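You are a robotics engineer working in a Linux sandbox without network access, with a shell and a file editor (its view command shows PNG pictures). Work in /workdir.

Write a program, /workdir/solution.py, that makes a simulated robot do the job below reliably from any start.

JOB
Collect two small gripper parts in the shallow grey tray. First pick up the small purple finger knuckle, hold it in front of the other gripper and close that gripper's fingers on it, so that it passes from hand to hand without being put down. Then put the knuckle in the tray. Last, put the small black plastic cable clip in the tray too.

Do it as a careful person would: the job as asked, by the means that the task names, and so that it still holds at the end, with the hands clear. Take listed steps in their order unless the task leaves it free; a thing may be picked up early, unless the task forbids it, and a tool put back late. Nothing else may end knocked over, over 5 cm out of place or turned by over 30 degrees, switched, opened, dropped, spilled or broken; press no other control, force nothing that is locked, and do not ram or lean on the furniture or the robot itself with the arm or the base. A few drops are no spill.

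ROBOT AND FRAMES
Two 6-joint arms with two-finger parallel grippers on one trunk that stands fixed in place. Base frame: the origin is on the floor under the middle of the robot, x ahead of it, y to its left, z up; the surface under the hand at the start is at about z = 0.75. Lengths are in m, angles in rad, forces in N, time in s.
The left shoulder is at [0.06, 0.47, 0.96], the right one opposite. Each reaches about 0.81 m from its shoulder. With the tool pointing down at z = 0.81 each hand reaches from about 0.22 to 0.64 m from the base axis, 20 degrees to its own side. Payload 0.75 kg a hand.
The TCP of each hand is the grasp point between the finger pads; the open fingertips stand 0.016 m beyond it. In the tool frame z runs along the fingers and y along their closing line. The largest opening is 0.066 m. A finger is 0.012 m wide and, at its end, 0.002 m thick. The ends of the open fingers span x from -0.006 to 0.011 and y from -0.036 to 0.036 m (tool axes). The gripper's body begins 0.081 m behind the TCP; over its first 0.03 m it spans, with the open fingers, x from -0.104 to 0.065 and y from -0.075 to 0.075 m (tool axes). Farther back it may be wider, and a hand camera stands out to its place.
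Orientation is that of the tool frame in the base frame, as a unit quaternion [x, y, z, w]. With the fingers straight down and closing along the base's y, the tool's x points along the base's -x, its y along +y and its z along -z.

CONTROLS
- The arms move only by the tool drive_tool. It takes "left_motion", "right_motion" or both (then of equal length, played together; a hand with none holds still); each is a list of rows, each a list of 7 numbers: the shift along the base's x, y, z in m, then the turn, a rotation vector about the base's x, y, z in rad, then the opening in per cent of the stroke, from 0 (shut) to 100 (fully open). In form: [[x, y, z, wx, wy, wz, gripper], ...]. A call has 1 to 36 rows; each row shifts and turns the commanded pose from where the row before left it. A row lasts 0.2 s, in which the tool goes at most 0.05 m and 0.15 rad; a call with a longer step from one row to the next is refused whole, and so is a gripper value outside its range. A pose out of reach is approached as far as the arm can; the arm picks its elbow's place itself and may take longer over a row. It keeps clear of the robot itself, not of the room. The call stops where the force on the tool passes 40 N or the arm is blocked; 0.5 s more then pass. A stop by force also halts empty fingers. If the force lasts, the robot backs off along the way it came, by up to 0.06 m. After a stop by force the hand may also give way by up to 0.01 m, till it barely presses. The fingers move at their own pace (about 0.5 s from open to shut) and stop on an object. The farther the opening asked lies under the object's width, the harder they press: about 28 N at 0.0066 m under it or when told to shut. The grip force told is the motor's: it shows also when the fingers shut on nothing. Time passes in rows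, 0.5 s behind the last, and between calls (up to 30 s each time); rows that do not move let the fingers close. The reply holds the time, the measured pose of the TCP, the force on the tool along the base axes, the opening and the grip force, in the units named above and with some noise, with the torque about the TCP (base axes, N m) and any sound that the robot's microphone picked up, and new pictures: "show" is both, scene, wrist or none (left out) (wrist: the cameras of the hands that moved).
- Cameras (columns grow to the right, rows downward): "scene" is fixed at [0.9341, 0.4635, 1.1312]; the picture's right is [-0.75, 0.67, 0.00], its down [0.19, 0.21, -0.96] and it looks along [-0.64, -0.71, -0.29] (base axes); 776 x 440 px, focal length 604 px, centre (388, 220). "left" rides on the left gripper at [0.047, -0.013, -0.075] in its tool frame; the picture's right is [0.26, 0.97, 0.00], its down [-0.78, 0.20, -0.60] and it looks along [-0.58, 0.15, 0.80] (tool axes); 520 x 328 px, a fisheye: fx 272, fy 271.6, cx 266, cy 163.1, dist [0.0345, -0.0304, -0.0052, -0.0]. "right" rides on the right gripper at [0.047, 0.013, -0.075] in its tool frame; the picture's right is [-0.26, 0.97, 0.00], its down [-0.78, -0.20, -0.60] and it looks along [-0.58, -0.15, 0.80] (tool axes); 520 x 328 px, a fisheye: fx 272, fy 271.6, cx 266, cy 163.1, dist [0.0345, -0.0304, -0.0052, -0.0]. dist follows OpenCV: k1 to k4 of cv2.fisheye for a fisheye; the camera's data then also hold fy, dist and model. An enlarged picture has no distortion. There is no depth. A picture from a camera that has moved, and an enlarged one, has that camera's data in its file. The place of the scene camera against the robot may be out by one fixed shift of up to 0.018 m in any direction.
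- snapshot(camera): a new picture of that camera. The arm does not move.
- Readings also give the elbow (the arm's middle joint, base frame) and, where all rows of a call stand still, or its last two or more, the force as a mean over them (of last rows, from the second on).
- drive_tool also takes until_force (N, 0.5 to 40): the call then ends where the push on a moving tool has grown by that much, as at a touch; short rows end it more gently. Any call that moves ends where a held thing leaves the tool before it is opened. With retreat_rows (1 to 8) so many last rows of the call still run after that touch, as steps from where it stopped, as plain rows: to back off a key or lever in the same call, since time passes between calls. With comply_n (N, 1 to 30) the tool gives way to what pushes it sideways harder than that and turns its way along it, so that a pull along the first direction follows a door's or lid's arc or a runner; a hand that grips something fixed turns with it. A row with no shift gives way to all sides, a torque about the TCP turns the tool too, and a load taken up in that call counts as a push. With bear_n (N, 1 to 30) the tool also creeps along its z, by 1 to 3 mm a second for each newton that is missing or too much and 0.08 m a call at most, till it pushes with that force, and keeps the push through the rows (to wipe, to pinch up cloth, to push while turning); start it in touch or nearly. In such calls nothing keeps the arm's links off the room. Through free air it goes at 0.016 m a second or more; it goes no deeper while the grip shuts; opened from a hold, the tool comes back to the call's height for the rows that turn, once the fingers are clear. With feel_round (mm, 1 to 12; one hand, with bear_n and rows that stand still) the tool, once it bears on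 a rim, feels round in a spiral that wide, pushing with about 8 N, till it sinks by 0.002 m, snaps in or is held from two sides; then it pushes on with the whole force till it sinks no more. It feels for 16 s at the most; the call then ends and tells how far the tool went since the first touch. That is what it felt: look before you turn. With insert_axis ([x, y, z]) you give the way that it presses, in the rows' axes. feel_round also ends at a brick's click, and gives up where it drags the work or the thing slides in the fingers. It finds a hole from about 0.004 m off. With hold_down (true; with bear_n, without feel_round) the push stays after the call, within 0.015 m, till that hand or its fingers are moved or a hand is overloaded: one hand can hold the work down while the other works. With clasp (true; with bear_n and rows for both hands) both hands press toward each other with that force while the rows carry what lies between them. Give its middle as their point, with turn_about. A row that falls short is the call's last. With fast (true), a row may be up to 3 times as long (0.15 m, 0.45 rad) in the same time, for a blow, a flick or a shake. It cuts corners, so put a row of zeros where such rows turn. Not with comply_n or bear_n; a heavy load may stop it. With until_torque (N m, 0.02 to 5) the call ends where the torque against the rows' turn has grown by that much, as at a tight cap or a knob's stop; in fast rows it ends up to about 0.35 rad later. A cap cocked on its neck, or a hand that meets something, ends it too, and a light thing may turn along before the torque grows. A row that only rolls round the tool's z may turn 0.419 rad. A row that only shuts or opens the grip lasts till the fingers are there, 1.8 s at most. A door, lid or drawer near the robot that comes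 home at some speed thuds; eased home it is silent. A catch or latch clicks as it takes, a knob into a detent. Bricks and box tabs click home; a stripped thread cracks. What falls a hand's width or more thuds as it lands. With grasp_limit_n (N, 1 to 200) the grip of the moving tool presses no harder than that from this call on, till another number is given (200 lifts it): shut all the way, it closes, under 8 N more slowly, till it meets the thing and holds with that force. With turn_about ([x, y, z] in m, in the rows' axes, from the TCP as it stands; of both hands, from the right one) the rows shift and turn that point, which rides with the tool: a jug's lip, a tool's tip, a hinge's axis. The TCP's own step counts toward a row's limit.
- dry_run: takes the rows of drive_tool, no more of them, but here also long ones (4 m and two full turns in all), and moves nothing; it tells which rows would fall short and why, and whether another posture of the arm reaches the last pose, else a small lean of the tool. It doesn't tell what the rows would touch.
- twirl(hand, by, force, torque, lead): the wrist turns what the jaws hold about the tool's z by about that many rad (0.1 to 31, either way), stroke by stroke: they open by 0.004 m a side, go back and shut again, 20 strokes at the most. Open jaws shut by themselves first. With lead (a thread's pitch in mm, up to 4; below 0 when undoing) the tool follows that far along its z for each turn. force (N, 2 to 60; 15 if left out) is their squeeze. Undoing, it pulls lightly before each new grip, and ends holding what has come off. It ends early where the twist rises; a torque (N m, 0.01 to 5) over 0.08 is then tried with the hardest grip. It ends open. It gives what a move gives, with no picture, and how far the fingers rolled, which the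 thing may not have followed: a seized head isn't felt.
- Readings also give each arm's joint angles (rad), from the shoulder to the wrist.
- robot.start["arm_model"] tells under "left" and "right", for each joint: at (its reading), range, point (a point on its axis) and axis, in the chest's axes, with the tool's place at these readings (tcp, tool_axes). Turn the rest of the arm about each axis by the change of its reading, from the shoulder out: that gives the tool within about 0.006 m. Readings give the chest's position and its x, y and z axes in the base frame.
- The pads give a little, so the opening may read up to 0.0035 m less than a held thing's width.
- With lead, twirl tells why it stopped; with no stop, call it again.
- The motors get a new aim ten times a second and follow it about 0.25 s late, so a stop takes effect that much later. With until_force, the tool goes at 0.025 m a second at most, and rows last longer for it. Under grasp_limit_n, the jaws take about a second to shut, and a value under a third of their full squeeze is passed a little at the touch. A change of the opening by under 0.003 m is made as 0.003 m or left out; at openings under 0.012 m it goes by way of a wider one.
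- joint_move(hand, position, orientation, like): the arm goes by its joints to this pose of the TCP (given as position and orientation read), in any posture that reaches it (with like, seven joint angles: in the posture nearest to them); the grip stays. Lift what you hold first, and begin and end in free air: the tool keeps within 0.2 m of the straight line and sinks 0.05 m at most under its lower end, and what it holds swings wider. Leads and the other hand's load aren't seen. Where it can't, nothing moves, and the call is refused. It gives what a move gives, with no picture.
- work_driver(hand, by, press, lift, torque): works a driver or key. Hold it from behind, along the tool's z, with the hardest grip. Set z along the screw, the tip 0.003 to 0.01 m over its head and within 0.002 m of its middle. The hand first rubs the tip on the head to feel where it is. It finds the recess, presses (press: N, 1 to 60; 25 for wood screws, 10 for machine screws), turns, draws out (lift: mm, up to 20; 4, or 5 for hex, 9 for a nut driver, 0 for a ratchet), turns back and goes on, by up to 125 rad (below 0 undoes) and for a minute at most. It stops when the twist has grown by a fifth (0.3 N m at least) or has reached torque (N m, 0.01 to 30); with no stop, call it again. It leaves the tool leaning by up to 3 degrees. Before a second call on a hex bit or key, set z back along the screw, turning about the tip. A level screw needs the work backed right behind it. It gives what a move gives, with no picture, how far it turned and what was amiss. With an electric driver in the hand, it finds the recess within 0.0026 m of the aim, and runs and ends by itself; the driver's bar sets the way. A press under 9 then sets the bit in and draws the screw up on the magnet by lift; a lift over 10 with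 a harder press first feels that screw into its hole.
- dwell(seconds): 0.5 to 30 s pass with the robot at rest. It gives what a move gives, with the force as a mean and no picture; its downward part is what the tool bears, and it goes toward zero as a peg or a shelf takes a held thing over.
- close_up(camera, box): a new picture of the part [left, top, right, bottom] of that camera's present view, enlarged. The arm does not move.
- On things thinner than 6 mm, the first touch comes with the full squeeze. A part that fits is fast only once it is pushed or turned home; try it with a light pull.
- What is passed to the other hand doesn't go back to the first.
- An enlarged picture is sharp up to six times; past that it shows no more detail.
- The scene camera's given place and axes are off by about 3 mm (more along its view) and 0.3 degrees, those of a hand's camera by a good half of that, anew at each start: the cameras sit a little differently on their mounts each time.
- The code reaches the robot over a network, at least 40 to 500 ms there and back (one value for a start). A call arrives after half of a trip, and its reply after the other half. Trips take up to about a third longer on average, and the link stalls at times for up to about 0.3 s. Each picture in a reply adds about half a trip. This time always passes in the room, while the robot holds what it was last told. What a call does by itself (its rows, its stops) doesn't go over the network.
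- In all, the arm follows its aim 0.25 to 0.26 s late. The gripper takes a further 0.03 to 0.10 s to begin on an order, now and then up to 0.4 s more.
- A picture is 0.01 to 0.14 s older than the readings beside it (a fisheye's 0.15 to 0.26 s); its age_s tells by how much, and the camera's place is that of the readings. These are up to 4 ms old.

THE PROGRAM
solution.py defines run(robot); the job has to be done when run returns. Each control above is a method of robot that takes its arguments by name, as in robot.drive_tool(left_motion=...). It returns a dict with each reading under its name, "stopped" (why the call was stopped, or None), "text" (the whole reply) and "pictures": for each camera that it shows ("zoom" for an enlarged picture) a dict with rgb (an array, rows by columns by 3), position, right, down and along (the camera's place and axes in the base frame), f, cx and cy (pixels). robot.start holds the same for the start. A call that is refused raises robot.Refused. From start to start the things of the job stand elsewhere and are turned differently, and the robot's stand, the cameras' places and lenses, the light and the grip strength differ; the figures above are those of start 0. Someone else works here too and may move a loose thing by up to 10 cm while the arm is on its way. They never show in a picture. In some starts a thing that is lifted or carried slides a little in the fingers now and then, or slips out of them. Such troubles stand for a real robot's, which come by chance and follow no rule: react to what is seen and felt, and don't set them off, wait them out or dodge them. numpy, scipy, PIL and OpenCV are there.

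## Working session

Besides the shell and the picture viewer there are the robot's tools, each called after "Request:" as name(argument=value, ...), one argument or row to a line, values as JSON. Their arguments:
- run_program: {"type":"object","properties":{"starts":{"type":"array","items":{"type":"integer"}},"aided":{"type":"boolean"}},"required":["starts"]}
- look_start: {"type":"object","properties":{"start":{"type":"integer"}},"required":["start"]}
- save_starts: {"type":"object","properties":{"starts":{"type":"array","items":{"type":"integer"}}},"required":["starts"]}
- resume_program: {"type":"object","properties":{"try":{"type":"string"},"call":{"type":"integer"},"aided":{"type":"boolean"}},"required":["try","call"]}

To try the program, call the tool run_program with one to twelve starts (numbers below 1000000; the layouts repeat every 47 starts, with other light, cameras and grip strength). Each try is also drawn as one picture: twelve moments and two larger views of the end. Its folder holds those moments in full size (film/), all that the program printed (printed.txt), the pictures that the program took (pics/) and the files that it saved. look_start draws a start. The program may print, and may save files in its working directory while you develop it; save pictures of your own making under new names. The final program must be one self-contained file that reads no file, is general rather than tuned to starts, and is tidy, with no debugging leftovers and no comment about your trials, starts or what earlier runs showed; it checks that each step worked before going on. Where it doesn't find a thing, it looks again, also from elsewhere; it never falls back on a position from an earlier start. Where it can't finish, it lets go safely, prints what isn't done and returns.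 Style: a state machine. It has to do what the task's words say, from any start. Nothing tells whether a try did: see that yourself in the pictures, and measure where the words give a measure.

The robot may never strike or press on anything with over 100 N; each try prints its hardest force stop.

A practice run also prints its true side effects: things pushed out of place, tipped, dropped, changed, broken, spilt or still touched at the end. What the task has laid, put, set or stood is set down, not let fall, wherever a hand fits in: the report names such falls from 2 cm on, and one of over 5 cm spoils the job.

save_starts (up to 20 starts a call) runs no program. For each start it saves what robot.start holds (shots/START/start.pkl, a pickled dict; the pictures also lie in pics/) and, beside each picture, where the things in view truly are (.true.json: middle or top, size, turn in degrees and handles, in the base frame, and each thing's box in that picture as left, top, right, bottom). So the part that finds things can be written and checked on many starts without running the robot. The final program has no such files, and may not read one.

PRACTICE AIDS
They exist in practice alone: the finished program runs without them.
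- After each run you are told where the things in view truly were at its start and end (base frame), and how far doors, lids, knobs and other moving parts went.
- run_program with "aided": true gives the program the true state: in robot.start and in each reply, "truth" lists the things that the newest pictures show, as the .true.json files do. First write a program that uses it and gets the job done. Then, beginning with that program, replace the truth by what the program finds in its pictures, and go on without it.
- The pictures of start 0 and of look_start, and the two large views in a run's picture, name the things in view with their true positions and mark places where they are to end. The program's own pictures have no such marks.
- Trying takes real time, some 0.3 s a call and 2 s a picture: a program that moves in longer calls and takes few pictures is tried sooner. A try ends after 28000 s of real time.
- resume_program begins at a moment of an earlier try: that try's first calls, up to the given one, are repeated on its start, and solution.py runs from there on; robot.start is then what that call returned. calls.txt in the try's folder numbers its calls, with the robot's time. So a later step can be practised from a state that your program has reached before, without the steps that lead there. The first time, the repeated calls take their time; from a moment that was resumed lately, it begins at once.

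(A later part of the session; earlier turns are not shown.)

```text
truly, at the start (base frame, m): small purple finger knuckle middle [0.494, 0.095, 0.756], turned 47.0 degrees; parts tray middle [0.577, -0.047, 0.76], turned 1.0 degrees; black cable clip middle [0.261, 0.044, 0.755], turned -107.0 degrees; large stepper motor shaft middle [0.296, -0.183, 0.809], turned to 0.0 degrees (shut 0.0, open 360.0); large stepper motor middle [0.295, -0.179, 0.775], turned 110.0 degrees; brown prototype board middle [0.35, -0.112, 0.752], turned 59.0 degrees; yellow motor strap middle [0.348, -0.188, 0.752], turned 63.0 degrees; boom signal wire middle [0.535, -0.383, 0.98]; boom servo wire middle [0.547, -0.388, 0.966]; camera head middle [0.643, -0.314, 1.034], turned to 0.0 degrees (shut 0.0, open 40.0); boom video cable middle [0.581, -0.394, 0.98]; boom forearm middle [0.517, -0.458, 1.056], turned to 0.0 degrees (shut 0.0, open 25.0); lens focus ring middle [0.672, -0.277, 1.041], turned to 0.0 degrees (shut 0.0, open 120.0); camera head lead middle [0.626, -0.362, 1.01]; boom turntable middle [0.557, -0.399, 0.852], turned to -0.0 degrees (shut 0.0, open 20.0); boom upper link middle [0.512, -0.489, 0.987], turned to -0.0 degrees (shut 0.0, open 20.0)
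truly, at the end (base frame, m): small purple finger knuckle middle [0.592, -0.035, 0.76], turned -142.0 degrees; parts tray middle [0.577, -0.047, 0.76], turned 1.0 degrees; black cable clip middle [0.541, -0.05, 0.759], turned -173.0 degrees; large stepper motor shaft middle [0.296, -0.183, 0.809], turned to 0.0 degrees (shut 0.0, open 360.0); boom signal wire middle [0.535, -0.383, 0.98]; boom servo wire middle [0.547, -0.388, 0.966]; boom forearm middle [0.517, -0.458, 1.056], turned to 0.0 degrees (shut 0.0, open 25.0); large stepper motor middle [0.295, -0.179, 0.775], turned 110.0 degrees; boom upper link middle [0.512, -0.489, 0.987], turned to -0.0 degrees (shut 0.0, open 20.0); yellow motor strap middle [0.348, -0.188, 0.752], turned 63.0 degrees; boom video cable middle [0.581, -0.394, 0.98]; boom turntable middle [0.557, -0.399, 0.852], turned to -0.0 degrees (shut 0.0, open 20.0); camera head lead middle [0.626, -0.362, 1.01]; brown prototype board middle [0.35, -0.112, 0.752], turned 59.0 degrees; camera head middle [0.643, -0.314, 1.034], turned to 0.0 degrees (shut 0.0, open 40.0); press lever middle [0.616, 0.48, 1.031], turned to -0.0 degrees (shut 0.0, open 125.0)
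truly, parts that move: large stepper motor shaft turns from 0 (shut) to 360 (open) degrees: 0 at the start, 0 to 0 on the way, 0 at the end; camera head turns from 0 (shut) to 40 (open) degrees: 0 at the start, 0 to 0 on the way, 0 at the end; boom forearm turns from 0 (shut) to 25 (open) degrees: 0 at the start, 0 to 0 on the way, 0 at the end; lens focus ring turns from 0 (shut) to 120 (open) degrees: 0 at the start, 0 to 0 on the way, 0 at the end; boom turntable turns from 0 (shut) to 20 (open) degrees: -0 at the start, -0 to -0 on the way, -0 at the end; boom upper link turns from 0 (shut) to 20 (open) degrees: -0 at the start, -0 to -0 on the way, -0 at the end; press lever turns from 0 (shut) to 125 (open) degrees: -0 at the start, -0 to -0 on the way, -0 at the end; press ram slides from 0 (shut) to 34 (open) mm: 0 at the start, 0 to 0 on the way, 0 at the end
Done: the knuckle has passed from hand to hand, and it and the clip lie in the tray.

start 835998: the program ran to its end; ended at 151 s after 104 calls; force stops 0; side effects: none; picture: runs/029_start835998/film.png
truly, at the start (base frame, m): small purple finger knuckle middle [0.301, 0.151, 0.756], turned 163.0 degrees; parts tray middle [0.546, 0.091, 0.76], turned -68.0 degrees; black cable clip middle [0.266, 0.027, 0.755], turned 155.0 degrees; large stepper motor shaft middle [0.296, -0.183, 0.809], turned to 0.0 degrees (shut 0.0, open 360.0); brown prototype board middle [0.35, -0.112, 0.752], turned 59.0 degrees; large stepper motor middle [0.295, -0.179, 0.775], turned 110.0 degrees; yellow motor strap middle [0.348, -0.188, 0.752], turned 63.0 degrees; camera head middle [0.643, -0.314, 1.034], turned to 0.0 degrees (shut 0.0, open 40.0); press ram middle [0.69, 0.44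, 0.903], slid to 0.0 (shut 0.0, open 0.034)
truly, at the end (base frame, m): small purple finger knuckle middle [0.546, 0.119, 0.76], turned -37.0 degrees; parts tray middle [0.546, 0.091, 0.76], turned -69.0 degrees; black cable clip middle [0.559, 0.06, 0.759], turned 141.0 degrees; boom signal wire middle [0.535, -0.383, 0.98]; large stepper motor shaft middle [0.296, -0.183, 0.809], turned to 0.0 degrees (shut 0.0, open 360.0); boom servo wire middle [0.547, -0.388, 0.966]; boom forearm middle [0.517, -0.458, 1.056], turned to 0.0 degrees (shut 0.0, open 25.0); boom upper link middle [0.512, -0.489, 0.987], turned to -0.0 degrees (shut 0.0, open 20.0); large stepper motor middle [0.295, -0.179, 0.775], turned 110.0 degrees; boom video cable middle [0.581, -0.394, 0.98]; yellow motor strap middle [0.348, -0.188, 0.752], turned 63.0 degrees; boom turntable middle [0.557, -0.399, 0.852], turned to -0.0 degrees (shut 0.0, open 20.0); camera head lead middle [0.626, -0.362, 1.01]; brown prototype board middle [0.35, -0.112, 0.752], turned 59.0 degrees; camera head middle [0.643, -0.314, 1.034], turned to 0.0 degrees (shut 0.0, open 40.0); press ram middle [0.69, 0.44, 0.903], slid to 0.0 (shut 0.0, open 0.034)
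truly, parts that move: large stepper motor shaft turns from 0 (shut) to 360 (open) degrees: 0 at the start, 0 to 0 on the way, 0 at the end; camera head turns from 0 (shut) to 40 (open) degrees: 0 at the start, 0 to 0 on the way, 0 at the end; press ram slides from 0 (shut) to 34 (open) mm: 0 at the start, 0 to 0 on the way, 0 at the end; boom turntable turns from 0 (shut) to 20 (open) degrees: -0 at the start, -0 to -0 on the way, -0 at the end; boom forearm turns from 0 (shut) to 25 (open) degrees: 0 at the start, 0 to 0 on the way, 0 at the end; boom upper link turns from 0 (shut) to 20 (open) degrees: -0 at the start, -0 to -0 on the way, -0 at the end; gear motor shaft turns from 0 (shut) to 360 (open) degrees: 0 at the start, 0 to 0 on the way, 0 at the end; parts scale tare button slides from 0 (shut) to 2 (open) mm: -0 at the start, -0 to -0 on the way, -0 at the end
pick_clip: the fingers closed to 0.0 mm, which is not the cable clip's width
Done: the knuckle has passed from hand to hand, and it and the clip lie in the tray.
```

```bash
cd /workdir; cp solution.py dev/final_v7.py; cat dev/strip.py; ls runs/029_start835998/pics | grep png | tr '\n' ' '; echo; sed -n 58,92p runs/029_start835998/calls.txt | tr '\n' ';'
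```

```text
import sys,glob,json,cv2,numpy as np
rows=[]
for a in sys.argv[1:]:
    d,lo,hi=a.split(':'); ims=[]
    for f in sorted(glob.glob(f'/workdir/runs/{d}/pics/*.png')):
        n=int(f.split('/')[-1][:3])
        if int(lo)<=n<=int(hi):
            im=cv2.imread(f); k=170/im.shape[0]; im=cv2.resize(im,None,fx=k,fy=k,interpolation=cv2.INTER_AREA)
            j=json.load(open(f[:-3]+'json'))
            if 'zoom' in f and im.shape[1]>170: o=(im.shape[1]-170)//2; im=np.ascontiguousarray(im[:,o:o+170])
            cv2.putText(im,f.split('/')[-1][:-4],(2,12),0,.4,(0,255,255),1); cv2.putText(im,'%.2f %.2f %.2f'%tuple(j['position']),(2,164),0,.4,(0,255,255),1); ims.append(im)
    rows.append(np.hstack(ims))
w=max(r.shape[1] for r in rows)
cv2.imwrite('/workdir/view/strip.png',np.vstack([np.pad(r,((0,2),(0,w-r.shape[1]),(0,0))) for r in rows]))
000_left.png 000_right.png 000_scene.png 001_zoom.png 002_zoom.png 003_scene.png 004_scene.png 005_zoom.png 010_zoom.png 012_zoom.png 015_zoom.png 020_zoom.png 024_zoom.png 026_zoom.png 030_zoom.png 032_zoom.png 037_zoom.png 049_zoom.png 050_left.png 054_left.png 056_left.png 064_left.png 065_scene.png 066_zoom.png 067_zoom.png 068_left.png 069_zoom.png 070_zoom.png 071_right.png 072_zoom.png 075_zoom.png 077_zoom.png 081_zoom.png 088_scene.png 089_zoom.png 091_zoom.png 094_zoom.png 097_zoom.png 105_zoom.png 106_left.png 109_left.png 112_left.png 120_left.png 121_left.png 122_left.png 
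58 87.7 s close_up;59 87.8 s snapshot;60 88.0 s close_up;61 92.2 s drive_tool;62 92.3 s close_up;63 94.7 s drive_tool;64 94.7 s close_up;65 97.0 s drive_tool;66 98.6 s drive_tool;67 98.6 s close_up;68 100.0 s drive_tool;69 101.4 s drive_tool;70 102.8 s drive_tool;71 105.0 s drive_tool;72 106.3 s drive_tool;73 106.4 s snapshot;74 106.5 s close_up;75 109.7 s drive_tool;76 109.7 s close_up;77 112.1 s drive_tool;78 112.2 s close_up;79 114.4 s drive_tool;80 116.0 s drive_tool;81 116.1 s close_up;82 117.5 s drive_tool;83 118.9 s drive_tool;84 121.3 s drive_tool;85 124.7 s drive_tool;86 126.2 s drive_tool;87 126.3 s close_up;88 126.4 s snapshot;89 130.0 s drive_tool;90 131.7 s drive_tool;91 131.8 s snapshot;92 133.6 s drive_tool;
```

```bash
cd /workdir/dev; python - <<'EOF'
import cv2,numpy as np
d='/workdir/runs/029_start835998/pics/'
def im(n,h=380):
    a=cv2.imread(d+n+'.png'); a=(255*(a/255.)**.65).astype(np.uint8); k=h/a.shape[0]; a=cv2.resize(a,None,fx=k,fy=k,interpolation=cv2.INTER_AREA)
    o=max((a.shape[1]-h)//2,0); a=np.ascontiguousarray(a[:,o:o+h]); a=np.pad(a,((0,0),(0,h-a.shape[1]),(0,0))); cv2.putText(a,n,(2,14),0,.5,(0,255,255),1); return a
cv2.imwrite('/workdir/view/strip.png',np.vstack([np.hstack([im(n+'_zoom') for n in r]) for r in (('072','075','077','081'),('089','091','094','097'))]))
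EOF
```

```text
(no output)
```

View /workdir/view/strip.png

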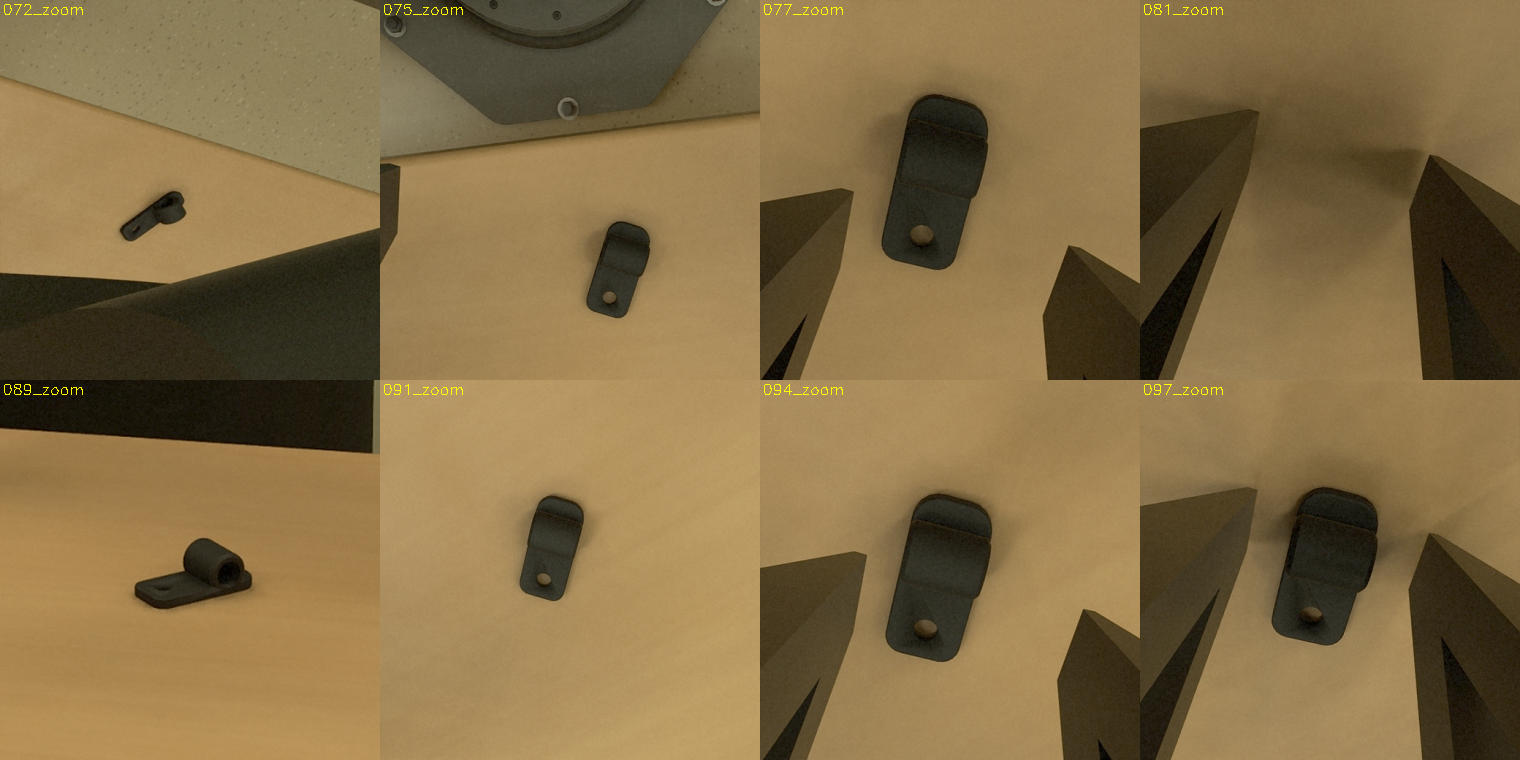

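```bash
cd /workdir; python - <<'EOF'
import glob,random
used={int(f.split('start')[1]) for f in glob.glob('runs/*_start*')}
random.seed(77)
for Ls in ([43,30,29,11,46,22,26,14,19,5,42,34],[20,21,39,12,28,17,37,36,1,16,45,31]):
    out=[]
    for L in Ls:
        while (s:=L+47*random.randrange(100,21000)) in used: pass
        out.append(s)
    print(out)
EOF
cmp solution.py dev/final_v7.py && echo same
```

```text
[393950, 506643, 308584, 375071, 302162, 181912, 454892, 738149, 863926, 946209, 370966, 228736]
[860825, 975976, 775727, 8425, 435859, 48380, 770367, 270662, 299203, 785997, 603149, 286355]
same
```

Request:
run_program(
  starts=[393950,506643,308584,375071,302162,181912,454892,738149,863926,946209,370966,228736],
)

```text
start 393950: the program ran to its end; ended at 170 s after 81 calls; force stops 0; side effects: none; picture: runs/030_start393950/film.png
truly, at the start (base frame, m): small purple finger knuckle middle [0.47, -0.024, 0.756], turned 44.0 degrees; parts tray middle [0.636, -0.183, 0.76], turned -161.0 degrees; black cable clip middle [0.475, 0.029, 0.755], turned 100.0 degrees; boom signal wire middle [0.585, -0.383, 0.98]; boom servo wire middle [0.597, -0.388, 0.966]; boom forearm middle [0.567, -0.458, 1.056], turned to 0.0 degrees (shut 0.0, open 25.0); large stepper motor shaft middle [0.346, -0.183, 0.809], turned to 0.0 degrees (shut 0.0, open 360.0); boom video cable middle [0.631, -0.394, 0.98]; boom upper link middle [0.562, -0.489, 0.987], turned to -0.0 degrees (shut 0.0, open 20.0); camera head lead middle [0.676, -0.362, 1.01]; camera head middle [0.693, -0.314, 1.034], turned to 0.0 degrees (shut 0.0, open 40.0); large stepper motor middle [0.345, -0.179, 0.775], turned 110.0 degrees; yellow motor strap middle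 [0.398, -0.188, 0.752], turned 63.0 degrees; lens focus ring middle [0.722, -0.277, 1.041], turned to 0.0 degrees (shut 0.0, open 120.0); boom turntable middle [0.607, -0.399, 0.852], turned to -0.0 degrees (shut 0.0, open 20.0); brown prototype board middle [0.4, -0.112, 0.752], turned 59.0 degrees
truly, at the end (base frame, m): small purple finger knuckle middle [0.661, -0.164, 0.76], turned 41.0 degrees; parts tray middle [0.636, -0.183, 0.76], turned -161.0 degrees; black cable clip middle [0.608, -0.201, 0.759], turned -156.0 degrees; large stepper motor shaft middle [0.346, -0.183, 0.809], turned to 0.0 degrees (shut 0.0, open 360.0); large stepper motor middle [0.345, -0.179, 0.775], turned 110.0 degrees; boom signal wire middle [0.585, -0.383, 0.98]; yellow motor strap middle [0.398, -0.188, 0.752], turned 63.0 degrees; boom forearm middle [0.567, -0.458, 1.056], turned to 0.0 degrees (shut 0.0, open 25.0); boom servo wire middle [0.597, -0.388, 0.966]; boom upper link middle [0.562, -0.489, 0.987], turned to -0.0 degrees (shut 0.0, open 20.0); boom video cable middle [0.631, -0.394, 0.98]; brown prototype board middle [0.4, -0.112, 0.752], turned 59.0 degrees; boom turntable middle [0.607, -0.399, 0.852], turned to -0.0 degrees (shut 0.0, open 20.0); camera head lead middle [0.676, -0.362, 1.01]; short grey cable middle [0.605, -0.461, 0.812]; camera head middle [0.693, -0.314, 1.034], turned to 0.0 degrees (shut 0.0, open 40.0)
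truly, parts that move: boom forearm turns from 0 (shut) to 25 (open) degrees: 0 at the start, 0 to 0 on the way, 0 at the end; large stepper motor shaft turns from 0 (shut) to 360 (open) degrees: 0 at the start, 0 to 0 on the way, 0 at the end; boom upper link turns from 0 (shut) to 20 (open) degrees: -0 at the start, -0 to -0 on the way, -0 at the end; camera head turns from 0 (shut) to 40 (open) degrees: 0 at the start, 0 to 0 on the way, 0 at the end; lens focus ring turns from 0 (shut) to 120 (open) degrees: 0 at the start, 0 to 0 on the way, 0 at the end; boom turntable turns from 0 (shut) to 20 (open) degrees: -0 at the start, -0 to -0 on the way, -0 at the end
Done: the knuckle has passed from hand to hand, and it and the clip lie in the tray.

start 506643: the program ran to its end; ended at 133 s after 82 calls; force stops 0; side effects: none; picture: runs/030_start506643/film.png
truly, at the start (base frame, m): small purple finger knuckle middle [0.297, 0.048, 0.756], turned -1.0 degrees; parts tray middle [0.603, -0.129, 0.76], turned 32.0 degrees; black cable clip middle [0.376, 0.0, 0.755], turned 6.0 degrees; large stepper motor shaft middle [0.346, -0.233, 0.809], turned to 0.0 degrees (shut 0.0, open 360.0); large stepper motor middle [0.345, -0.229, 0.775], turned 110.0 degrees; brown prototype board middle [0.4, -0.162, 0.752], turned 59.0 degrees; yellow motor strap middle [0.398, -0.238, 0.752], turned 63.0 degrees; boom signal wire middle [0.585, -0.433, 0.98]; boom servo wire middle [0.597, -0.438, 0.966]; camera head middle [0.693, -0.364, 1.034], turned to 0.0 degrees (shut 0.0, open 40.0); boom video cable middle [0.631, -0.444, 0.98]; lens focus ring middle [0.722, -0.327, 1.041], turned to 0.0 degrees (shut 0.0, open 120.0); camera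 head lead middle [0.676, -0.412, 1.01]
truly, at the end (base frame, m): small purple finger knuckle middle [0.621, -0.114, 0.76], turned -143.0 degrees; parts tray middle [0.603, -0.129, 0.76], turned 32.0 degrees; black cable clip middle [0.565, -0.152, 0.759], turned 34.0 degrees; large stepper motor shaft middle [0.346, -0.233, 0.809], turned to 0.0 degrees (shut 0.0, open 360.0); large stepper motor middle [0.345, -0.229, 0.775], turned 110.0 degrees; yellow motor strap middle [0.398, -0.238, 0.752], turned 63.0 degrees; boom signal wire middle [0.585, -0.433, 0.98]; brown prototype board middle [0.4, -0.162, 0.752], turned 59.0 degrees; boom servo wire middle [0.597, -0.438, 0.966]; boom forearm middle [0.567, -0.508, 1.056], turned to 0.0 degrees (shut 0.0, open 25.0); boom upper link middle [0.562, -0.539, 0.987], turned to -0.0 degrees (shut 0.0, open 20.0); boom video cable middle [0.631, -0.444, 0.98]; boom turntable middle [0.607, -0.449, 0.852], turned to -0.0 degrees (shut 0.0, open 20.0); camera head lead middle [0.676, -0.412, 1.01]; camera head middle [0.693, -0.364, 1.034], turned to 0.0 degrees (shut 0.0, open 40.0); lens focus ring middle [0.722, -0.327, 1.041], turned to 0.0 degrees (shut 0.0, open 120.0)
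truly, parts that move: large stepper motor shaft turns from 0 (shut) to 360 (open) degrees: 0 at the start, 0 to 0 on the way, 0 at the end; camera head turns from 0 (shut) to 40 (open) degrees: 0 at the start, 0 to 0 on the way, 0 at the end; lens focus ring turns from 0 (shut) to 120 (open) degrees: 0 at the start, 0 to 0 on the way, 0 at the end; boom forearm turns from 0 (shut) to 25 (open) degrees: 0 at the start, 0 to 0 on the way, 0 at the end; boom upper link turns from 0 (shut) to 20 (open) degrees: -0 at the start, -0 to -0 on the way, -0 at the end; boom turntable turns from 0 (shut) to 20 (open) degrees: -0 at the start, -0 to -0 on the way, -0 at the end; press ram slides from 0 (shut) to 34 (open) mm: 0 at the start, 0 to 0 on the way, 0 at the end; press lever turns from 0 (shut) to 125 (open) degrees: -0 at the start, -0 to -0 on the way, -0 at the end
Done: the knuckle has passed from hand to hand, and it and the clip lie in the tray.

start 308584: the program ran to its end; ended at 170 s after 107 calls; force stops 0; side effects: none; picture: runs/030_start308584/film.png
truly, at the start (base frame, m): small purple finger knuckle middle [0.404, 0.214, 0.756], turned -12.0 degrees; parts tray middle [0.539, -0.159, 0.76], turned 33.0 degrees; black cable clip middle [0.276, -0.084, 0.755], turned -35.0 degrees; large stepper motor shaft middle [0.296, -0.183, 0.809], turned to 0.0 degrees (shut 0.0, open 360.0); large stepper motor middle [0.295, -0.179, 0.775], turned 110.0 degrees; yellow motor strap middle [0.348, -0.188, 0.752], turned 63.0 degrees; brown prototype board middle [0.35, -0.112, 0.752], turned 59.0 degrees; boom signal wire middle [0.535, -0.383, 0.98]; boom servo wire middle [0.547, -0.388, 0.966]; boom forearm middle [0.517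, -0.458, 1.056], turned to 0.0 degrees (shut 0.0, open 25.0); camera head middle [0.643, -0.314, 1.034], turned to 0.0 degrees (shut 0.0, open 40.0); boom video cable middle [0.581, -0.394, 0.98]; lens focus ring middle [0.672, -0.277, 1.041], turned to 0.0 degrees (shut 0.0, open 120.0); camera head lead middle [0.626, -0.362, 1.01]; boom upper link middle [0.512, -0.489, 0.987], turned to -0.0 degrees (shut 0.0, open 20.0); boom turntable middle [0.557, -0.399, 0.852], turned to -0.0 degrees (shut 0.0, open 20.0)
truly, at the end (base frame, m): small purple finger knuckle middle [0.52, -0.176, 0.76], turned -152.0 degrees; parts tray middle [0.539, -0.159, 0.76], turned 33.0 degrees; black cable clip middle [0.56, -0.148, 0.759], turned 27.0 degrees; large stepper motor shaft middle [0.296, -0.183, 0.809], turned to 0.0 degrees (shut 0.0, open 360.0); boom signal wire middle [0.535, -0.383, 0.98]; boom servo wire middle [0.547, -0.388, 0.966]; boom forearm middle [0.517, -0.458, 1.056], turned to 0.0 degrees (shut 0.0, open 25.0); large stepper motor middle [0.295, -0.179, 0.775], turned 110.0 degrees; boom upper link middle [0.512, -0.489, 0.987], turned to -0.0 degrees (shut 0.0, open 20.0); yellow motor strap middle [0.348, -0.188, 0.752], turned 63.0 degrees; boom video cable middle [0.581, -0.394, 0.98]; boom turntable middle [0.557, -0.399, 0.852], turned to -0.0 degrees (shut 0.0, open 20.0); camera head lead middle [0.626, -0.362, 1.01]; brown prototype board middle [0.35, -0.112, 0.752], turned 59.0 degrees; camera head middle [0.643, -0.314, 1.034], turned to 0.0 degrees (shut 0.0, open 40.0); press lever middle [0.616, 0.48, 1.031], turned to -0.0 degrees (shut 0.0, open 125.0)
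truly, parts that move: large stepper motor shaft turns from 0 (shut) to 360 (open) degrees: 0 at the start, 0 to 0 on the way, 0 at the end; boom forearm turns from 0 (shut) to 25 (open) degrees: 0 at the start, 0 to 0 on the way, 0 at the end; camera head turns from 0 (shut) to 40 (open) degrees: 0 at the start, 0 to 0 on the way, 0 at the end; lens focus ring turns from 0 (shut) to 120 (open) degrees: 0 at the start, 0 to 0 on the way, 0 at the end; boom upper link turns from 0 (shut) to 20 (open) degrees: -0 at the start, -0 to -0 on the way, -0 at the end; boom turntable turns from 0 (shut) to 20 (open) degrees: -0 at the start, -0 to -0 on the way, -0 at the end; press lever turns from 0 (shut) to 125 (open) degrees: -0 at the start, -0 to -0 on the way, -0 at the end
pick_clip: the cable clip is no longer where it was
Done: the knuckle has passed from hand to hand, and it and the clip lie in the tray.

start 375071: the program ran to its end; ended at 151 s after 94 calls; force stops 0; side effects: none; picture: runs/030_start375071/film.png
truly, at the start (base frame, m): small purple finger knuckle middle [0.457, 0.144, 0.756], turned -14.0 degrees; parts tray middle [0.654, -0.097, 0.76], turned -153.0 degrees; black cable clip middle [0.318, -0.195, 0.755], turned -50.0 degrees; large stepper motor shaft middle [0.346, -0.283, 0.809], turned to 0.0 degrees (shut 0.0, open 360.0); large stepper motor middle [0.345, -0.279, 0.775], turned 110.0 degrees; brown prototype board middle [0.4, -0.211, 0.752], turned 59.0 degrees; yellow motor strap middle [0.398, -0.287, 0.752], turned 63.0 degrees; boom signal wire middle [0.585, -0.483, 0.98]; boom servo wire middle [0.597, -0.488, 0.966]
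truly, at the end (base frame, m): small purple finger knuckle middle [0.682, -0.087, 0.76], turned -142.0 degrees; parts tray middle [0.654, -0.097, 0.76], turned -153.0 degrees; black cable clip middle [0.631, -0.108, 0.759], turned -145.0 degrees; large stepper motor shaft middle [0.346, -0.283, 0.809], turned to 0.0 degrees (shut 0.0, open 360.0); large stepper motor middle [0.345, -0.279, 0.775], turned 110.0 degrees; yellow motor strap middle [0.398, -0.287, 0.752], turned 63.0 degrees; brown prototype board middle [0.4, -0.211, 0.752], turned 59.0 degrees; boom signal wire middle [0.585, -0.483, 0.98]; boom servo wire middle [0.597, -0.488, 0.966]; boom forearm middle [0.567, -0.558, 1.056], turned to 0.0 degrees (shut 0.0, open 25.0); boom upper link middle [0.562, -0.589, 0.987], turned to -0.0 degrees (shut 0.0, open 20.0); boom video cable middle [0.631, -0.494, 0.98]; press lever middle [0.666, 0.38, 1.031], turned to -0.0 degrees (shut 0.0, open 125.0); boom turntable middle [0.607, -0.499, 0.852], turned to -0.0 degrees (shut 0.0, open 20.0); camera head lead middle [0.677, -0.462, 1.01]; camera head middle [0.693, -0.414, 1.034], turned to 0.0 degrees (shut 0.0, open 40.0)
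truly, parts that move: large stepper motor shaft turns from 0 (shut) to 360 (open) degrees: 0 at the start, 0 to 0 on the way, 0 at the end; boom forearm turns from 0 (shut) to 25 (open) degrees: 0 at the start, 0 to 0 on the way, 0 at the end; boom upper link turns from 0 (shut) to 20 (open) degrees: -0 at the start, -0 to -0 on the way, -0 at the end; boom turntable turns from 0 (shut) to 20 (open) degrees: -0 at the start, -0 to -0 on the way, -0 at the end; camera head turns from 0 (shut) to 40 (open) degrees: 0 at the start, 0 to 0 on the way, 0 at the end; lens focus ring turns from 0 (shut) to 120 (open) degrees: 0 at the start, 0 to 0 on the way, 0 at the end; press ram slides from 0 (shut) to 34 (open) mm: 0 at the start, 0 to 0 on the way, 0 at the end; press lever turns from 0 (shut) to 125 (open) degrees: -0 at the start, -0 to -0 on the way, -0 at the end
Done: the knuckle has passed from hand to hand, and it and the clip lie in the tray.

start 302162: the program ran to its end; ended at 165 s after 109 calls; force stops 0; side effects: none; picture: runs/030_start302162/film.png
truly, at the start (base frame, m): small purple finger knuckle middle [0.409, 0.189, 0.756], turned 116.0 degrees; parts tray middle [0.547, 0.001, 0.76], turned 156.0 degrees; black cable clip middle [0.26, -0.038, 0.755], turned -144.0 degrees; large stepper motor shaft middle [0.296, -0.183, 0.809], turned to 0.0 degrees (shut 0.0, open 360.0); large stepper motor middle [0.295, -0.179, 0.775], turned 110.0 degrees; brown prototype board middle [0.35, -0.111, 0.752], turned 59.0 degrees; yellow motor strap middle [0.348, -0.187, 0.752], turned 63.0 degrees; boom signal wire middle [0.535, -0.383, 0.98]; boom servo wire middle [0.547, -0.388, 0.966]; camera head middle [0.643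, -0.314, 1.034], turned to 0.0 degrees (shut 0.0, open 40.0); boom video cable middle [0.581, -0.394, 0.98]; boom forearm middle [0.517, -0.458, 1.056], turned to 0.0 degrees (shut 0.0, open 25.0); lens focus ring middle [0.672, -0.277, 1.041], turned to 0.0 degrees (shut 0.0, open 120.0); press lever middle [0.616, 0.48, 1.031], turned to -0.0 degrees (shut 0.0, open 125.0); camera head lead middle [0.626, -0.362, 1.01]
truly, at the end (base frame, m): small purple finger knuckle middle [0.581, -0.008, 0.76], turned 56.0 degrees; parts tray middle [0.547, 0.001, 0.76], turned 156.0 degrees; black cable clip middle [0.511, -0.005, 0.759], turned 44.0 degrees; large stepper motor shaft middle [0.296, -0.183, 0.809], turned to 0.0 degrees (shut 0.0, open 360.0); boom signal wire middle [0.535, -0.383, 0.98]; boom servo wire middle [0.547, -0.388, 0.966]; boom forearm middle [0.517, -0.458, 1.056], turned to 0.0 degrees (shut 0.0, open 25.0); large stepper motor middle [0.295, -0.179, 0.775], turned 110.0 degrees; boom upper link middle [0.512, -0.489, 0.987], turned to -0.0 degrees (shut 0.0, open 20.0); yellow motor strap middle [0.348, -0.187, 0.752], turned 63.0 degrees; boom video cable middle [0.581, -0.394, 0.98]; boom turntable middle [0.557, -0.399, 0.852], turned to -0.0 degrees (shut 0.0, open 20.0); camera head lead middle [0.626, -0.362, 1.01]; brown prototype board middle [0.35, -0.111, 0.752], turned 59.0 degrees; camera head middle [0.643, -0.314, 1.034], turned to 0.0 degrees (shut 0.0, open 40.0); press lever middle [0.616, 0.48, 1.031], turned to -0.0 degrees (shut 0.0, open 125.0)
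truly, parts that move: large stepper motor shaft turns from 0 (shut) to 360 (open) degrees: 0 at the start, 0 to 0 on the way, 0 at the end; camera head turns from 0 (shut) to 40 (open) degrees: 0 at the start, 0 to 0 on the way, 0 at the end; boom forearm turns from 0 (shut) to 25 (open) degrees: 0 at the start, 0 to 0 on the way, 0 at the end; lens focus ring turns from 0 (shut) to 120 (open) degrees: 0 at the start, 0 to 0 on the way, 0 at the end; press lever turns from 0 (shut) to 125 (open) degrees: -0 at the start, -0 to -0 on the way, -0 at the end; boom upper link turns from 0 (shut) to 20 (open) degrees: -0 at the start, -0 to -0 on the way, -0 at the end; boom turntable turns from 0 (shut) to 20 (open) degrees: -0 at the start, -0 to -0 on the way, -0 at the end; press ram slides from 0 (shut) to 34 (open) mm: 0 at the start, 0 to 0 on the way, 0 at the end
pick_clip: the cable clip is no longer where it was
Done: the knuckle has passed from hand to hand, and it and the clip lie in the tray.

start 181912: the program ran to its end; ended at 157 s after 84 calls; force stops 0; side effects: none; picture: runs/030_start181912/film.png
truly, at the start (base frame, m): small purple finger knuckle middle [0.452, -0.104, 0.756], turned 72.0 degrees; parts tray middle [0.577, -0.12, 0.76], turned 120.0 degrees; black cable clip middle [0.463, -0.161, 0.755], turned -85.0 degrees; large stepper motor shaft middle [0.346, -0.283, 0.809], turned to 0.0 degrees (shut 0.0, open 360.0); large stepper motor middle [0.345, -0.279, 0.775], turned 110.0 degrees; brown prototype board middle [0.4, -0.211, 0.752], turned 59.0 degrees; yellow motor strap middle [0.398, -0.287, 0.752], turned 63.0 degrees; boom signal wire middle [0.585, -0.483, 0.98]; boom servo wire middle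 [0.597, -0.488, 0.966]; boom video cable middle [0.631, -0.494, 0.98]; camera head middle [0.693, -0.414, 1.034], turned to 0.0 degrees (shut 0.0, open 40.0); boom forearm middle [0.567, -0.558, 1.056], turned to 0.0 degrees (shut 0.0, open 25.0); lens focus ring middle [0.722, -0.377, 1.041], turned to 0.0 degrees (shut 0.0, open 120.0); camera head lead middle [0.677, -0.462, 1.01]; boom turntable middle [0.607, -0.499, 0.852], turned to -0.0 degrees (shut 0.0, open 20.0); boom upper link middle [0.562, -0.589, 0.987], turned to -0.0 degrees (shut 0.0, open 20.0)
truly, at the end (base frame, m): small purple finger knuckle middle [0.562, -0.095, 0.76], turned 46.0 degrees; parts tray middle [0.578, -0.119, 0.76], turned 120.0 degrees; black cable clip middle [0.585, -0.145, 0.759], turned -151.0 degrees; large stepper motor shaft middle [0.346, -0.283, 0.809], turned to 0.0 degrees (shut 0.0, open 360.0); large stepper motor middle [0.345, -0.279, 0.775], turned 110.0 degrees; yellow motor strap middle [0.398, -0.287, 0.752], turned 63.0 degrees; brown prototype board middle [0.4, -0.211, 0.752], turned 59.0 degrees; boom signal wire middle [0.585, -0.483, 0.98]; boom servo wire middle [0.597, -0.488, 0.966]; boom forearm middle [0.567, -0.558, 1.056], turned to 0.0 degrees (shut 0.0, open 25.0); boom upper link middle [0.562, -0.589, 0.987], turned to -0.0 degrees (shut 0.0, open 20.0); press lever middle [0.666, 0.38, 1.031], turned to -0.0 degrees (shut 0.0, open 125.0); boom turntable middle [0.607, -0.499, 0.852], turned to -0.0 degrees (shut 0.0, open 20.0); camera head middle [0.693, -0.414, 1.034], turned to 0.0 degrees (shut 0.0, open 40.0); lens focus ring middle [0.722, -0.377, 1.041], turned to 0.0 degrees (shut 0.0, open 120.0); press ram middle [0.74,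 0.34, 0.903], slid to 0.0 (shut 0.0, open 0.034)
truly, parts that move: large stepper motor shaft turns from 0 (shut) to 360 (open) degrees: 0 at the start, 0 to 0 on the way, 0 at the end; camera head turns from 0 (shut) to 40 (open) degrees: 0 at the start, 0 to 0 on the way, 0 at the end; boom forearm turns from 0 (shut) to 25 (open) degrees: 0 at the start, 0 to 0 on the way, 0 at the end; lens focus ring turns from 0 (shut) to 120 (open) degrees: 0 at the start, 0 to 0 on the way, 0 at the end; boom turntable turns from 0 (shut) to 20 (open) degrees: -0 at the start, -0 to -0 on the way, -0 at the end; boom upper link turns from 0 (shut) to 20 (open) degrees: -0 at the start, -0 to -0 on the way, -0 at the end; press lever turns from 0 (shut) to 125 (open) degrees: -0 at the start, -0 to -0 on the way, -0 at the end; press ram slides from 0 (shut) to 34 (open) mm: 0 at the start, 0 to 0 on the way, 0 at the end
Done: the knuckle has passed from hand to hand, and it and the clip lie in the tray.

start 454892: the program ran to its end; ended at 153 s after 84 calls; force stops 0; side effects: none; picture: runs/030_start454892/film.png
truly, at the start (base frame, m): small purple finger knuckle middle [0.341, 0.158, 0.756], turned -12.0 degrees; parts tray middle [0.6, -0.035, 0.76], turned -132.0 degrees; black cable clip middle [0.422, -0.165, 0.755], turned 45.0 degrees; large stepper motor shaft middle [0.296, -0.183, 0.809], turned to 0.0 degrees (shut 0.0, open 360.0); large stepper motor middle [0.295, -0.179, 0.775], turned 110.0 degrees; boom signal wire middle [0.535, -0.383, 0.98]; yellow motor strap middle [0.348, -0.188, 0.752], turned 63.0 degrees; boom servo wire middle [0.547, -0.388, 0.966]; brown prototype board middle [0.35, -0.112, 0.752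], turned 59.0 degrees; boom video cable middle [0.581, -0.394, 0.98]; camera head middle [0.643, -0.314, 1.034], turned to 0.0 degrees (shut 0.0, open 40.0); boom forearm middle [0.517, -0.458, 1.056], turned to 0.0 degrees (shut 0.0, open 25.0); camera head lead middle [0.626, -0.362, 1.01]; lens focus ring middle [0.672, -0.277, 1.041], turned to 0.0 degrees (shut 0.0, open 120.0); boom turntable middle [0.557, -0.399, 0.852], turned to -0.0 degrees (shut 0.0, open 20.0); boom upper link middle [0.512, -0.489, 0.987], turned to -0.0 degrees (shut 0.0, open 20.0)
truly, at the end (base frame, m): small purple finger knuckle middle [0.619, -0.01, 0.76], turned -130.0 degrees; parts tray middle [0.6, -0.035, 0.76], turned -132.0 degrees; black cable clip middle [0.569, -0.067, 0.759], turned 47.0 degrees; boom signal wire middle [0.535, -0.383, 0.98]; large stepper motor shaft middle [0.296, -0.183, 0.809], turned to 0.0 degrees (shut 0.0, open 360.0); boom servo wire middle [0.547, -0.388, 0.966]; boom forearm middle [0.517, -0.458, 1.056], turned to 0.0 degrees (shut 0.0, open 25.0); boom upper link middle [0.512, -0.489, 0.987], turned to -0.0 degrees (shut 0.0, open 20.0); large stepper motor middle [0.295, -0.179, 0.775], turned 110.0 degrees; boom video cable middle [0.581, -0.394, 0.98]; yellow motor strap middle [0.348, -0.188, 0.752], turned 63.0 degrees; boom turntable middle [0.557, -0.399, 0.852], turned to -0.0 degrees (shut 0.0, open 20.0); camera head lead middle [0.626, -0.362, 1.01]; brown prototype board middle [0.35, -0.112, 0.752], turned 59.0 degrees; camera head middle [0.643, -0.314, 1.034], turned to 0.0 degrees (shut 0.0, open 40.0); grey motor cable middle [0.569, -0.496, 0.816]
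truly, parts that move: large stepper motor shaft turns from 0 (shut) to 360 (open) degrees: 0 at the start, 0 to 0 on the way, 0 at the end; camera head turns from 0 (shut) to 40 (open) degrees: 0 at the start, 0 to 0 on the way, 0 at the end; boom forearm turns from 0 (shut) to 25 (open) degrees: 0 at the start, 0 to 0 on the way, 0 at the end; lens focus ring turns from 0 (shut) to 120 (open) degrees: 0 at the start, 0 to 0 on the way, 0 at the end; boom turntable turns from 0 (shut) to 20 (open) degrees: -0 at the start, -0 to -0 on the way, -0 at the end; boom upper link turns from 0 (shut) to 20 (open) degrees: -0 at the start, -0 to -0 on the way, -0 at the end; press ram slides from 0 (shut) to 34 (open) mm: 0 at the start, 0 to 0 on the way, 0 at the end; press lever turns from 0 (shut) to 125 (open) degrees: -0 at the start, -0 to -0 on the way, -0 at the end
Done: the knuckle has passed from hand to hand, and it and the clip lie in the tray.

start 738149: the program ran to its end; ended at 148 s after 91 calls; force stops 0; side effects: none; picture: runs/030_start738149/film.png
truly, at the start (base frame, m): small purple finger knuckle middle [0.504, 0.126, 0.756], turned -75.0 degrees; parts tray middle [0.62, -0.049, 0.76], turned -52.0 degrees; black cable clip middle [0.338, -0.115, 0.755], turned 34.0 degrees; large stepper motor shaft middle [0.346, -0.233, 0.809], turned to 0.0 degrees (shut 0.0, open 360.0); large stepper motor middle [0.345, -0.229, 0.775], turned 110.0 degrees; brown prototype board middle [0.4, -0.162, 0.752], turned 59.0 degrees; yellow motor strap middle [0.398, -0.238, 0.752], turned 63.0 degrees; boom signal wire middle [0.585, -0.433, 0.98]; boom servo wire middle [0.597, -0.438, 0.966]; camera head middle [0.693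, -0.364, 1.034], turned to 0.0 degrees (shut 0.0, open 40.0); boom video cable middle [0.631, -0.444, 0.98]; lens focus ring middle [0.722, -0.327, 1.041], turned to 0.0 degrees (shut 0.0, open 120.0); boom turntable middle [0.607, -0.449, 0.852], turned to -0.0 degrees (shut 0.0, open 20.0); camera head lead middle [0.676, -0.412, 1.01]; boom forearm middle [0.567, -0.508, 1.056], turned to 0.0 degrees (shut 0.0, open 25.0); boom upper link middle [0.562, -0.539, 0.987], turned to -0.0 degrees (shut 0.0, open 20.0)
truly, at the end (base frame, m): small purple finger knuckle middle [0.595, -0.02, 0.76], turned -138.0 degrees; parts tray middle [0.616, -0.044, 0.76], turned -52.0 degrees; black cable clip middle [0.62, -0.073, 0.759], turned 37.0 degrees; large stepper motor shaft middle [0.346, -0.233, 0.809], turned to 0.0 degrees (shut 0.0, open 360.0); large stepper motor middle [0.345, -0.229, 0.775], turned 110.0 degrees; yellow motor strap middle [0.398, -0.238, 0.752], turned 63.0 degrees; boom signal wire middle [0.585, -0.433, 0.98]; brown prototype board middle [0.4, -0.162, 0.752], turned 59.0 degrees; boom servo wire middle [0.597, -0.438, 0.966]; boom forearm middle [0.567, -0.508, 1.056], turned to 0.0 degrees (shut 0.0, open 25.0); boom upper link middle [0.562, -0.539, 0.987], turned to -0.0 degrees (shut 0.0, open 20.0); boom video cable middle [0.631, -0.444, 0.98]; boom turntable middle [0.607, -0.449, 0.852], turned to -0.0 degrees (shut 0.0, open 20.0); press lever middle [0.666, 0.43, 1.031], turned to -0.0 degrees (shut 0.0, open 125.0); camera head lead middle [0.676, -0.412, 1.01]; camera head middle [0.693, -0.364, 1.034], turned to 0.0 degrees (shut 0.0, open 40.0)
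truly, parts that move: large stepper motor shaft turns from 0 (shut) to 360 (open) degrees: 0 at the start, 0 to 0 on the way, 0 at the end; camera head turns from 0 (shut) to 40 (open) degrees: 0 at the start, 0 to 0 on the way, 0 at the end; lens focus ring turns from 0 (shut) to 120 (open) degrees: 0 at the start, 0 to 0 on the way, 0 at the end; boom turntable turns from 0 (shut) to 20 (open) degrees: -0 at the start, -0 to -0 on the way, -0 at the end; boom forearm turns from 0 (shut) to 25 (open) degrees: 0 at the start, 0 to 0 on the way, 0 at the end; boom upper link turns from 0 (shut) to 20 (open) degrees: -0 at the start, -0 to -0 on the way, -0 at the end; press ram slides from 0 (shut) to 34 (open) mm: 0 at the start, 0 to 0 on the way, 0 at the end; press lever turns from 0 (shut) to 125 (open) degrees: -0 at the start, -0 to -0 on the way, -0 at the end
Done: the knuckle has passed from hand to hand, and it and the clip lie in the tray.

start 863926: the program ran to its end; ended at 141 s after 83 calls; force stops 0; side effects: none; picture: runs/030_start863926/film.png
truly, at the start (base frame, m): small purple finger knuckle middle [0.555, 0.078, 0.756], turned -169.0 degrees; parts tray middle [0.621, -0.04, 0.76], turned -3.0 degrees; black cable clip middle [0.356, -0.029, 0.755], turned 133.0 degrees; large stepper motor shaft middle [0.346, -0.183, 0.809], turned to 0.0 degrees (shut 0.0, open 360.0); large stepper motor middle [0.345, -0.179, 0.775], turned 110.0 degrees; yellow motor strap middle [0.398, -0.187, 0.752], turned 63.0 degrees; brown prototype board middle [0.4, -0.111, 0.752], turned 59.0 degrees; boom signal wire middle [0.585, -0.383, 0.98]; boom servo wire middle [0.597, -0.388, 0.966]; boom video cable middle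 [0.631, -0.394, 0.98]; boom turntable middle [0.607, -0.399, 0.852], turned to -0.0 degrees (shut 0.0, open 20.0); camera head middle [0.693, -0.314, 1.034], turned to 0.0 degrees (shut 0.0, open 40.0); camera head lead middle [0.676, -0.362, 1.01]; lens focus ring middle [0.722, -0.277, 1.041], turned to 0.0 degrees (shut 0.0, open 120.0); boom forearm middle [0.567, -0.458, 1.056], turned to 0.0 degrees (shut 0.0, open 25.0); boom upper link middle [0.562, -0.489, 0.987], turned to -0.0 degrees (shut 0.0, open 20.0)
truly, at the end (base frame, m): small purple finger knuckle middle [0.64, -0.052, 0.76], turned 54.0 degrees; parts tray middle [0.621, -0.04, 0.76], turned -3.0 degrees; black cable clip middle [0.589, -0.05, 0.759], turned 33.0 degrees; large stepper motor shaft middle [0.346, -0.183, 0.809], turned to 0.0 degrees (shut 0.0, open 360.0); large stepper motor middle [0.345, -0.179, 0.775], turned 110.0 degrees; boom signal wire middle [0.585, -0.383, 0.98]; yellow motor strap middle [0.398, -0.187, 0.752], turned 63.0 degrees; boom forearm middle [0.567, -0.458, 1.056], turned to 0.0 degrees (shut 0.0, open 25.0); boom servo wire middle [0.597, -0.388, 0.966]; boom upper link middle [0.562, -0.489, 0.987], turned to -0.0 degrees (shut 0.0, open 20.0); boom video cable middle [0.631, -0.394, 0.98]; brown prototype board middle [0.4, -0.111, 0.752], turned 59.0 degrees; boom turntable middle [0.607, -0.399, 0.852], turned to -0.0 degrees (shut 0.0, open 20.0); camera head lead middle [0.676, -0.362, 1.01]; camera head middle [0.693, -0.314, 1.034], turned to 0.0 degrees (shut 0.0, open 40.0); grey motor cable middle [0.619, -0.496, 0.816]
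truly, parts that move: large stepper motor shaft turns from 0 (shut) to 360 (open) degrees: 0 at the start, 0 to 0 on the way, 0 at the end; boom turntable turns from 0 (shut) to 20 (open) degrees: -0 at the start, -0 to -0 on the way, -0 at the end; camera head turns from 0 (shut) to 40 (open) degrees: 0 at the start, 0 to 0 on the way, 0 at the end; lens focus ring turns from 0 (shut) to 120 (open) degrees: 0 at the start, 0 to 0 on the way, 0 at the end; boom forearm turns from 0 (shut) to 25 (open) degrees: 0 at the start, 0 to 0 on the way, 0 at the end; boom upper link turns from 0 (shut) to 20 (open) degrees: -0 at the start, -0 to -0 on the way, -0 at the end; press lever turns from 0 (shut) to 125 (open) degrees: -0 at the start, -0 to -0 on the way, -0 at the end
Done: the knuckle has passed from hand to hand, and it and the clip lie in the tray.

start 946209: the program ran to its end; ended at 147 s after 87 calls; force stops 0; side effects: none; picture: runs/030_start946209/film.png
truly, at the start (base frame, m): small purple finger knuckle middle [0.527, 0.081, 0.756], turned 71.0 degrees; parts tray middle [0.541, -0.077, 0.76], turned 14.0 degrees; black cable clip middle [0.419, 0.013, 0.755], turned -8.0 degrees; large stepper motor shaft middle [0.296, -0.233, 0.809], turned to 0.0 degrees (shut 0.0, open 360.0); large stepper motor middle [0.295, -0.229, 0.775], turned 110.0 degrees; brown prototype board middle [0.35, -0.162, 0.752], turned 59.0 degrees; yellow motor strap middle [0.348, -0.238, 0.752], turned 63.0 degrees; boom signal wire middle [0.535, -0.433, 0.98]; boom servo wire middle [0.547, -0.438, 0.966]
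truly, at the end (base frame, m): small purple finger knuckle middle [0.578, -0.06, 0.76], turned 51.0 degrees; parts tray middle [0.541, -0.077, 0.76], turned 14.0 degrees; black cable clip middle [0.518, -0.083, 0.759], turned -140.0 degrees; large stepper motor shaft middle [0.296, -0.233, 0.809], turned to 0.0 degrees (shut 0.0, open 360.0); large stepper motor middle [0.295, -0.229, 0.775], turned 110.0 degrees; boom signal wire middle [0.535, -0.433, 0.98]; yellow motor strap middle [0.348, -0.238, 0.752], turned 63.0 degrees; boom servo wire middle [0.547, -0.438, 0.966]; boom forearm middle [0.517, -0.508, 1.056], turned to 0.0 degrees (shut 0.0, open 25.0); boom upper link middle [0.512, -0.539, 0.987], turned to -0.0 degrees (shut 0.0, open 20.0); brown prototype board middle [0.35, -0.162, 0.752], turned 59.0 degrees; boom video cable middle [0.581, -0.444, 0.98]; boom turntable middle [0.557, -0.449, 0.852], turned to -0.0 degrees (shut 0.0, open 20.0); press lever middle [0.616, 0.43, 1.031], turned to -0.0 degrees (shut 0.0, open 125.0); camera head middle [0.643, -0.364, 1.034], turned to 0.0 degrees (shut 0.0, open 40.0); lens focus ring middle [0.672, -0.327, 1.041], turned to 0.0 degrees (shut 0.0, open 120.0)
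truly, parts that move: large stepper motor shaft turns from 0 (shut) to 360 (open) degrees: 0 at the start, 0 to 0 on the way, 0 at the end; boom forearm turns from 0 (shut) to 25 (open) degrees: 0 at the start, 0 to 0 on the way, 0 at the end; boom upper link turns from 0 (shut) to 20 (open) degrees: -0 at the start, -0 to -0 on the way, -0 at the end; boom turntable turns from 0 (shut) to 20 (open) degrees: -0 at the start, -0 to -0 on the way, -0 at the end; camera head turns from 0 (shut) to 40 (open) degrees: 0 at the start, 0 to 0 on the way, 0 at the end; lens focus ring turns from 0 (shut) to 120 (open) degrees: 0 at the start, 0 to 0 on the way, 0 at the end; press ram slides from 0 (shut) to 34 (open) mm: 0 at the start, 0 to 0 on the way, 0 at the end; press lever turns from 0 (shut) to 125 (open) degrees: -0 at the start, -0 to -0 on the way, -0 at the end
pick_clip: the cable clip is no longer where it was
Done: the knuckle has passed from hand to hand, and it and the clip lie in the tray.

start 370966: the program ran to its end; ended at 144 s after 87 calls; force stops 0; side effects: none; picture: runs/030_start370966/film.png
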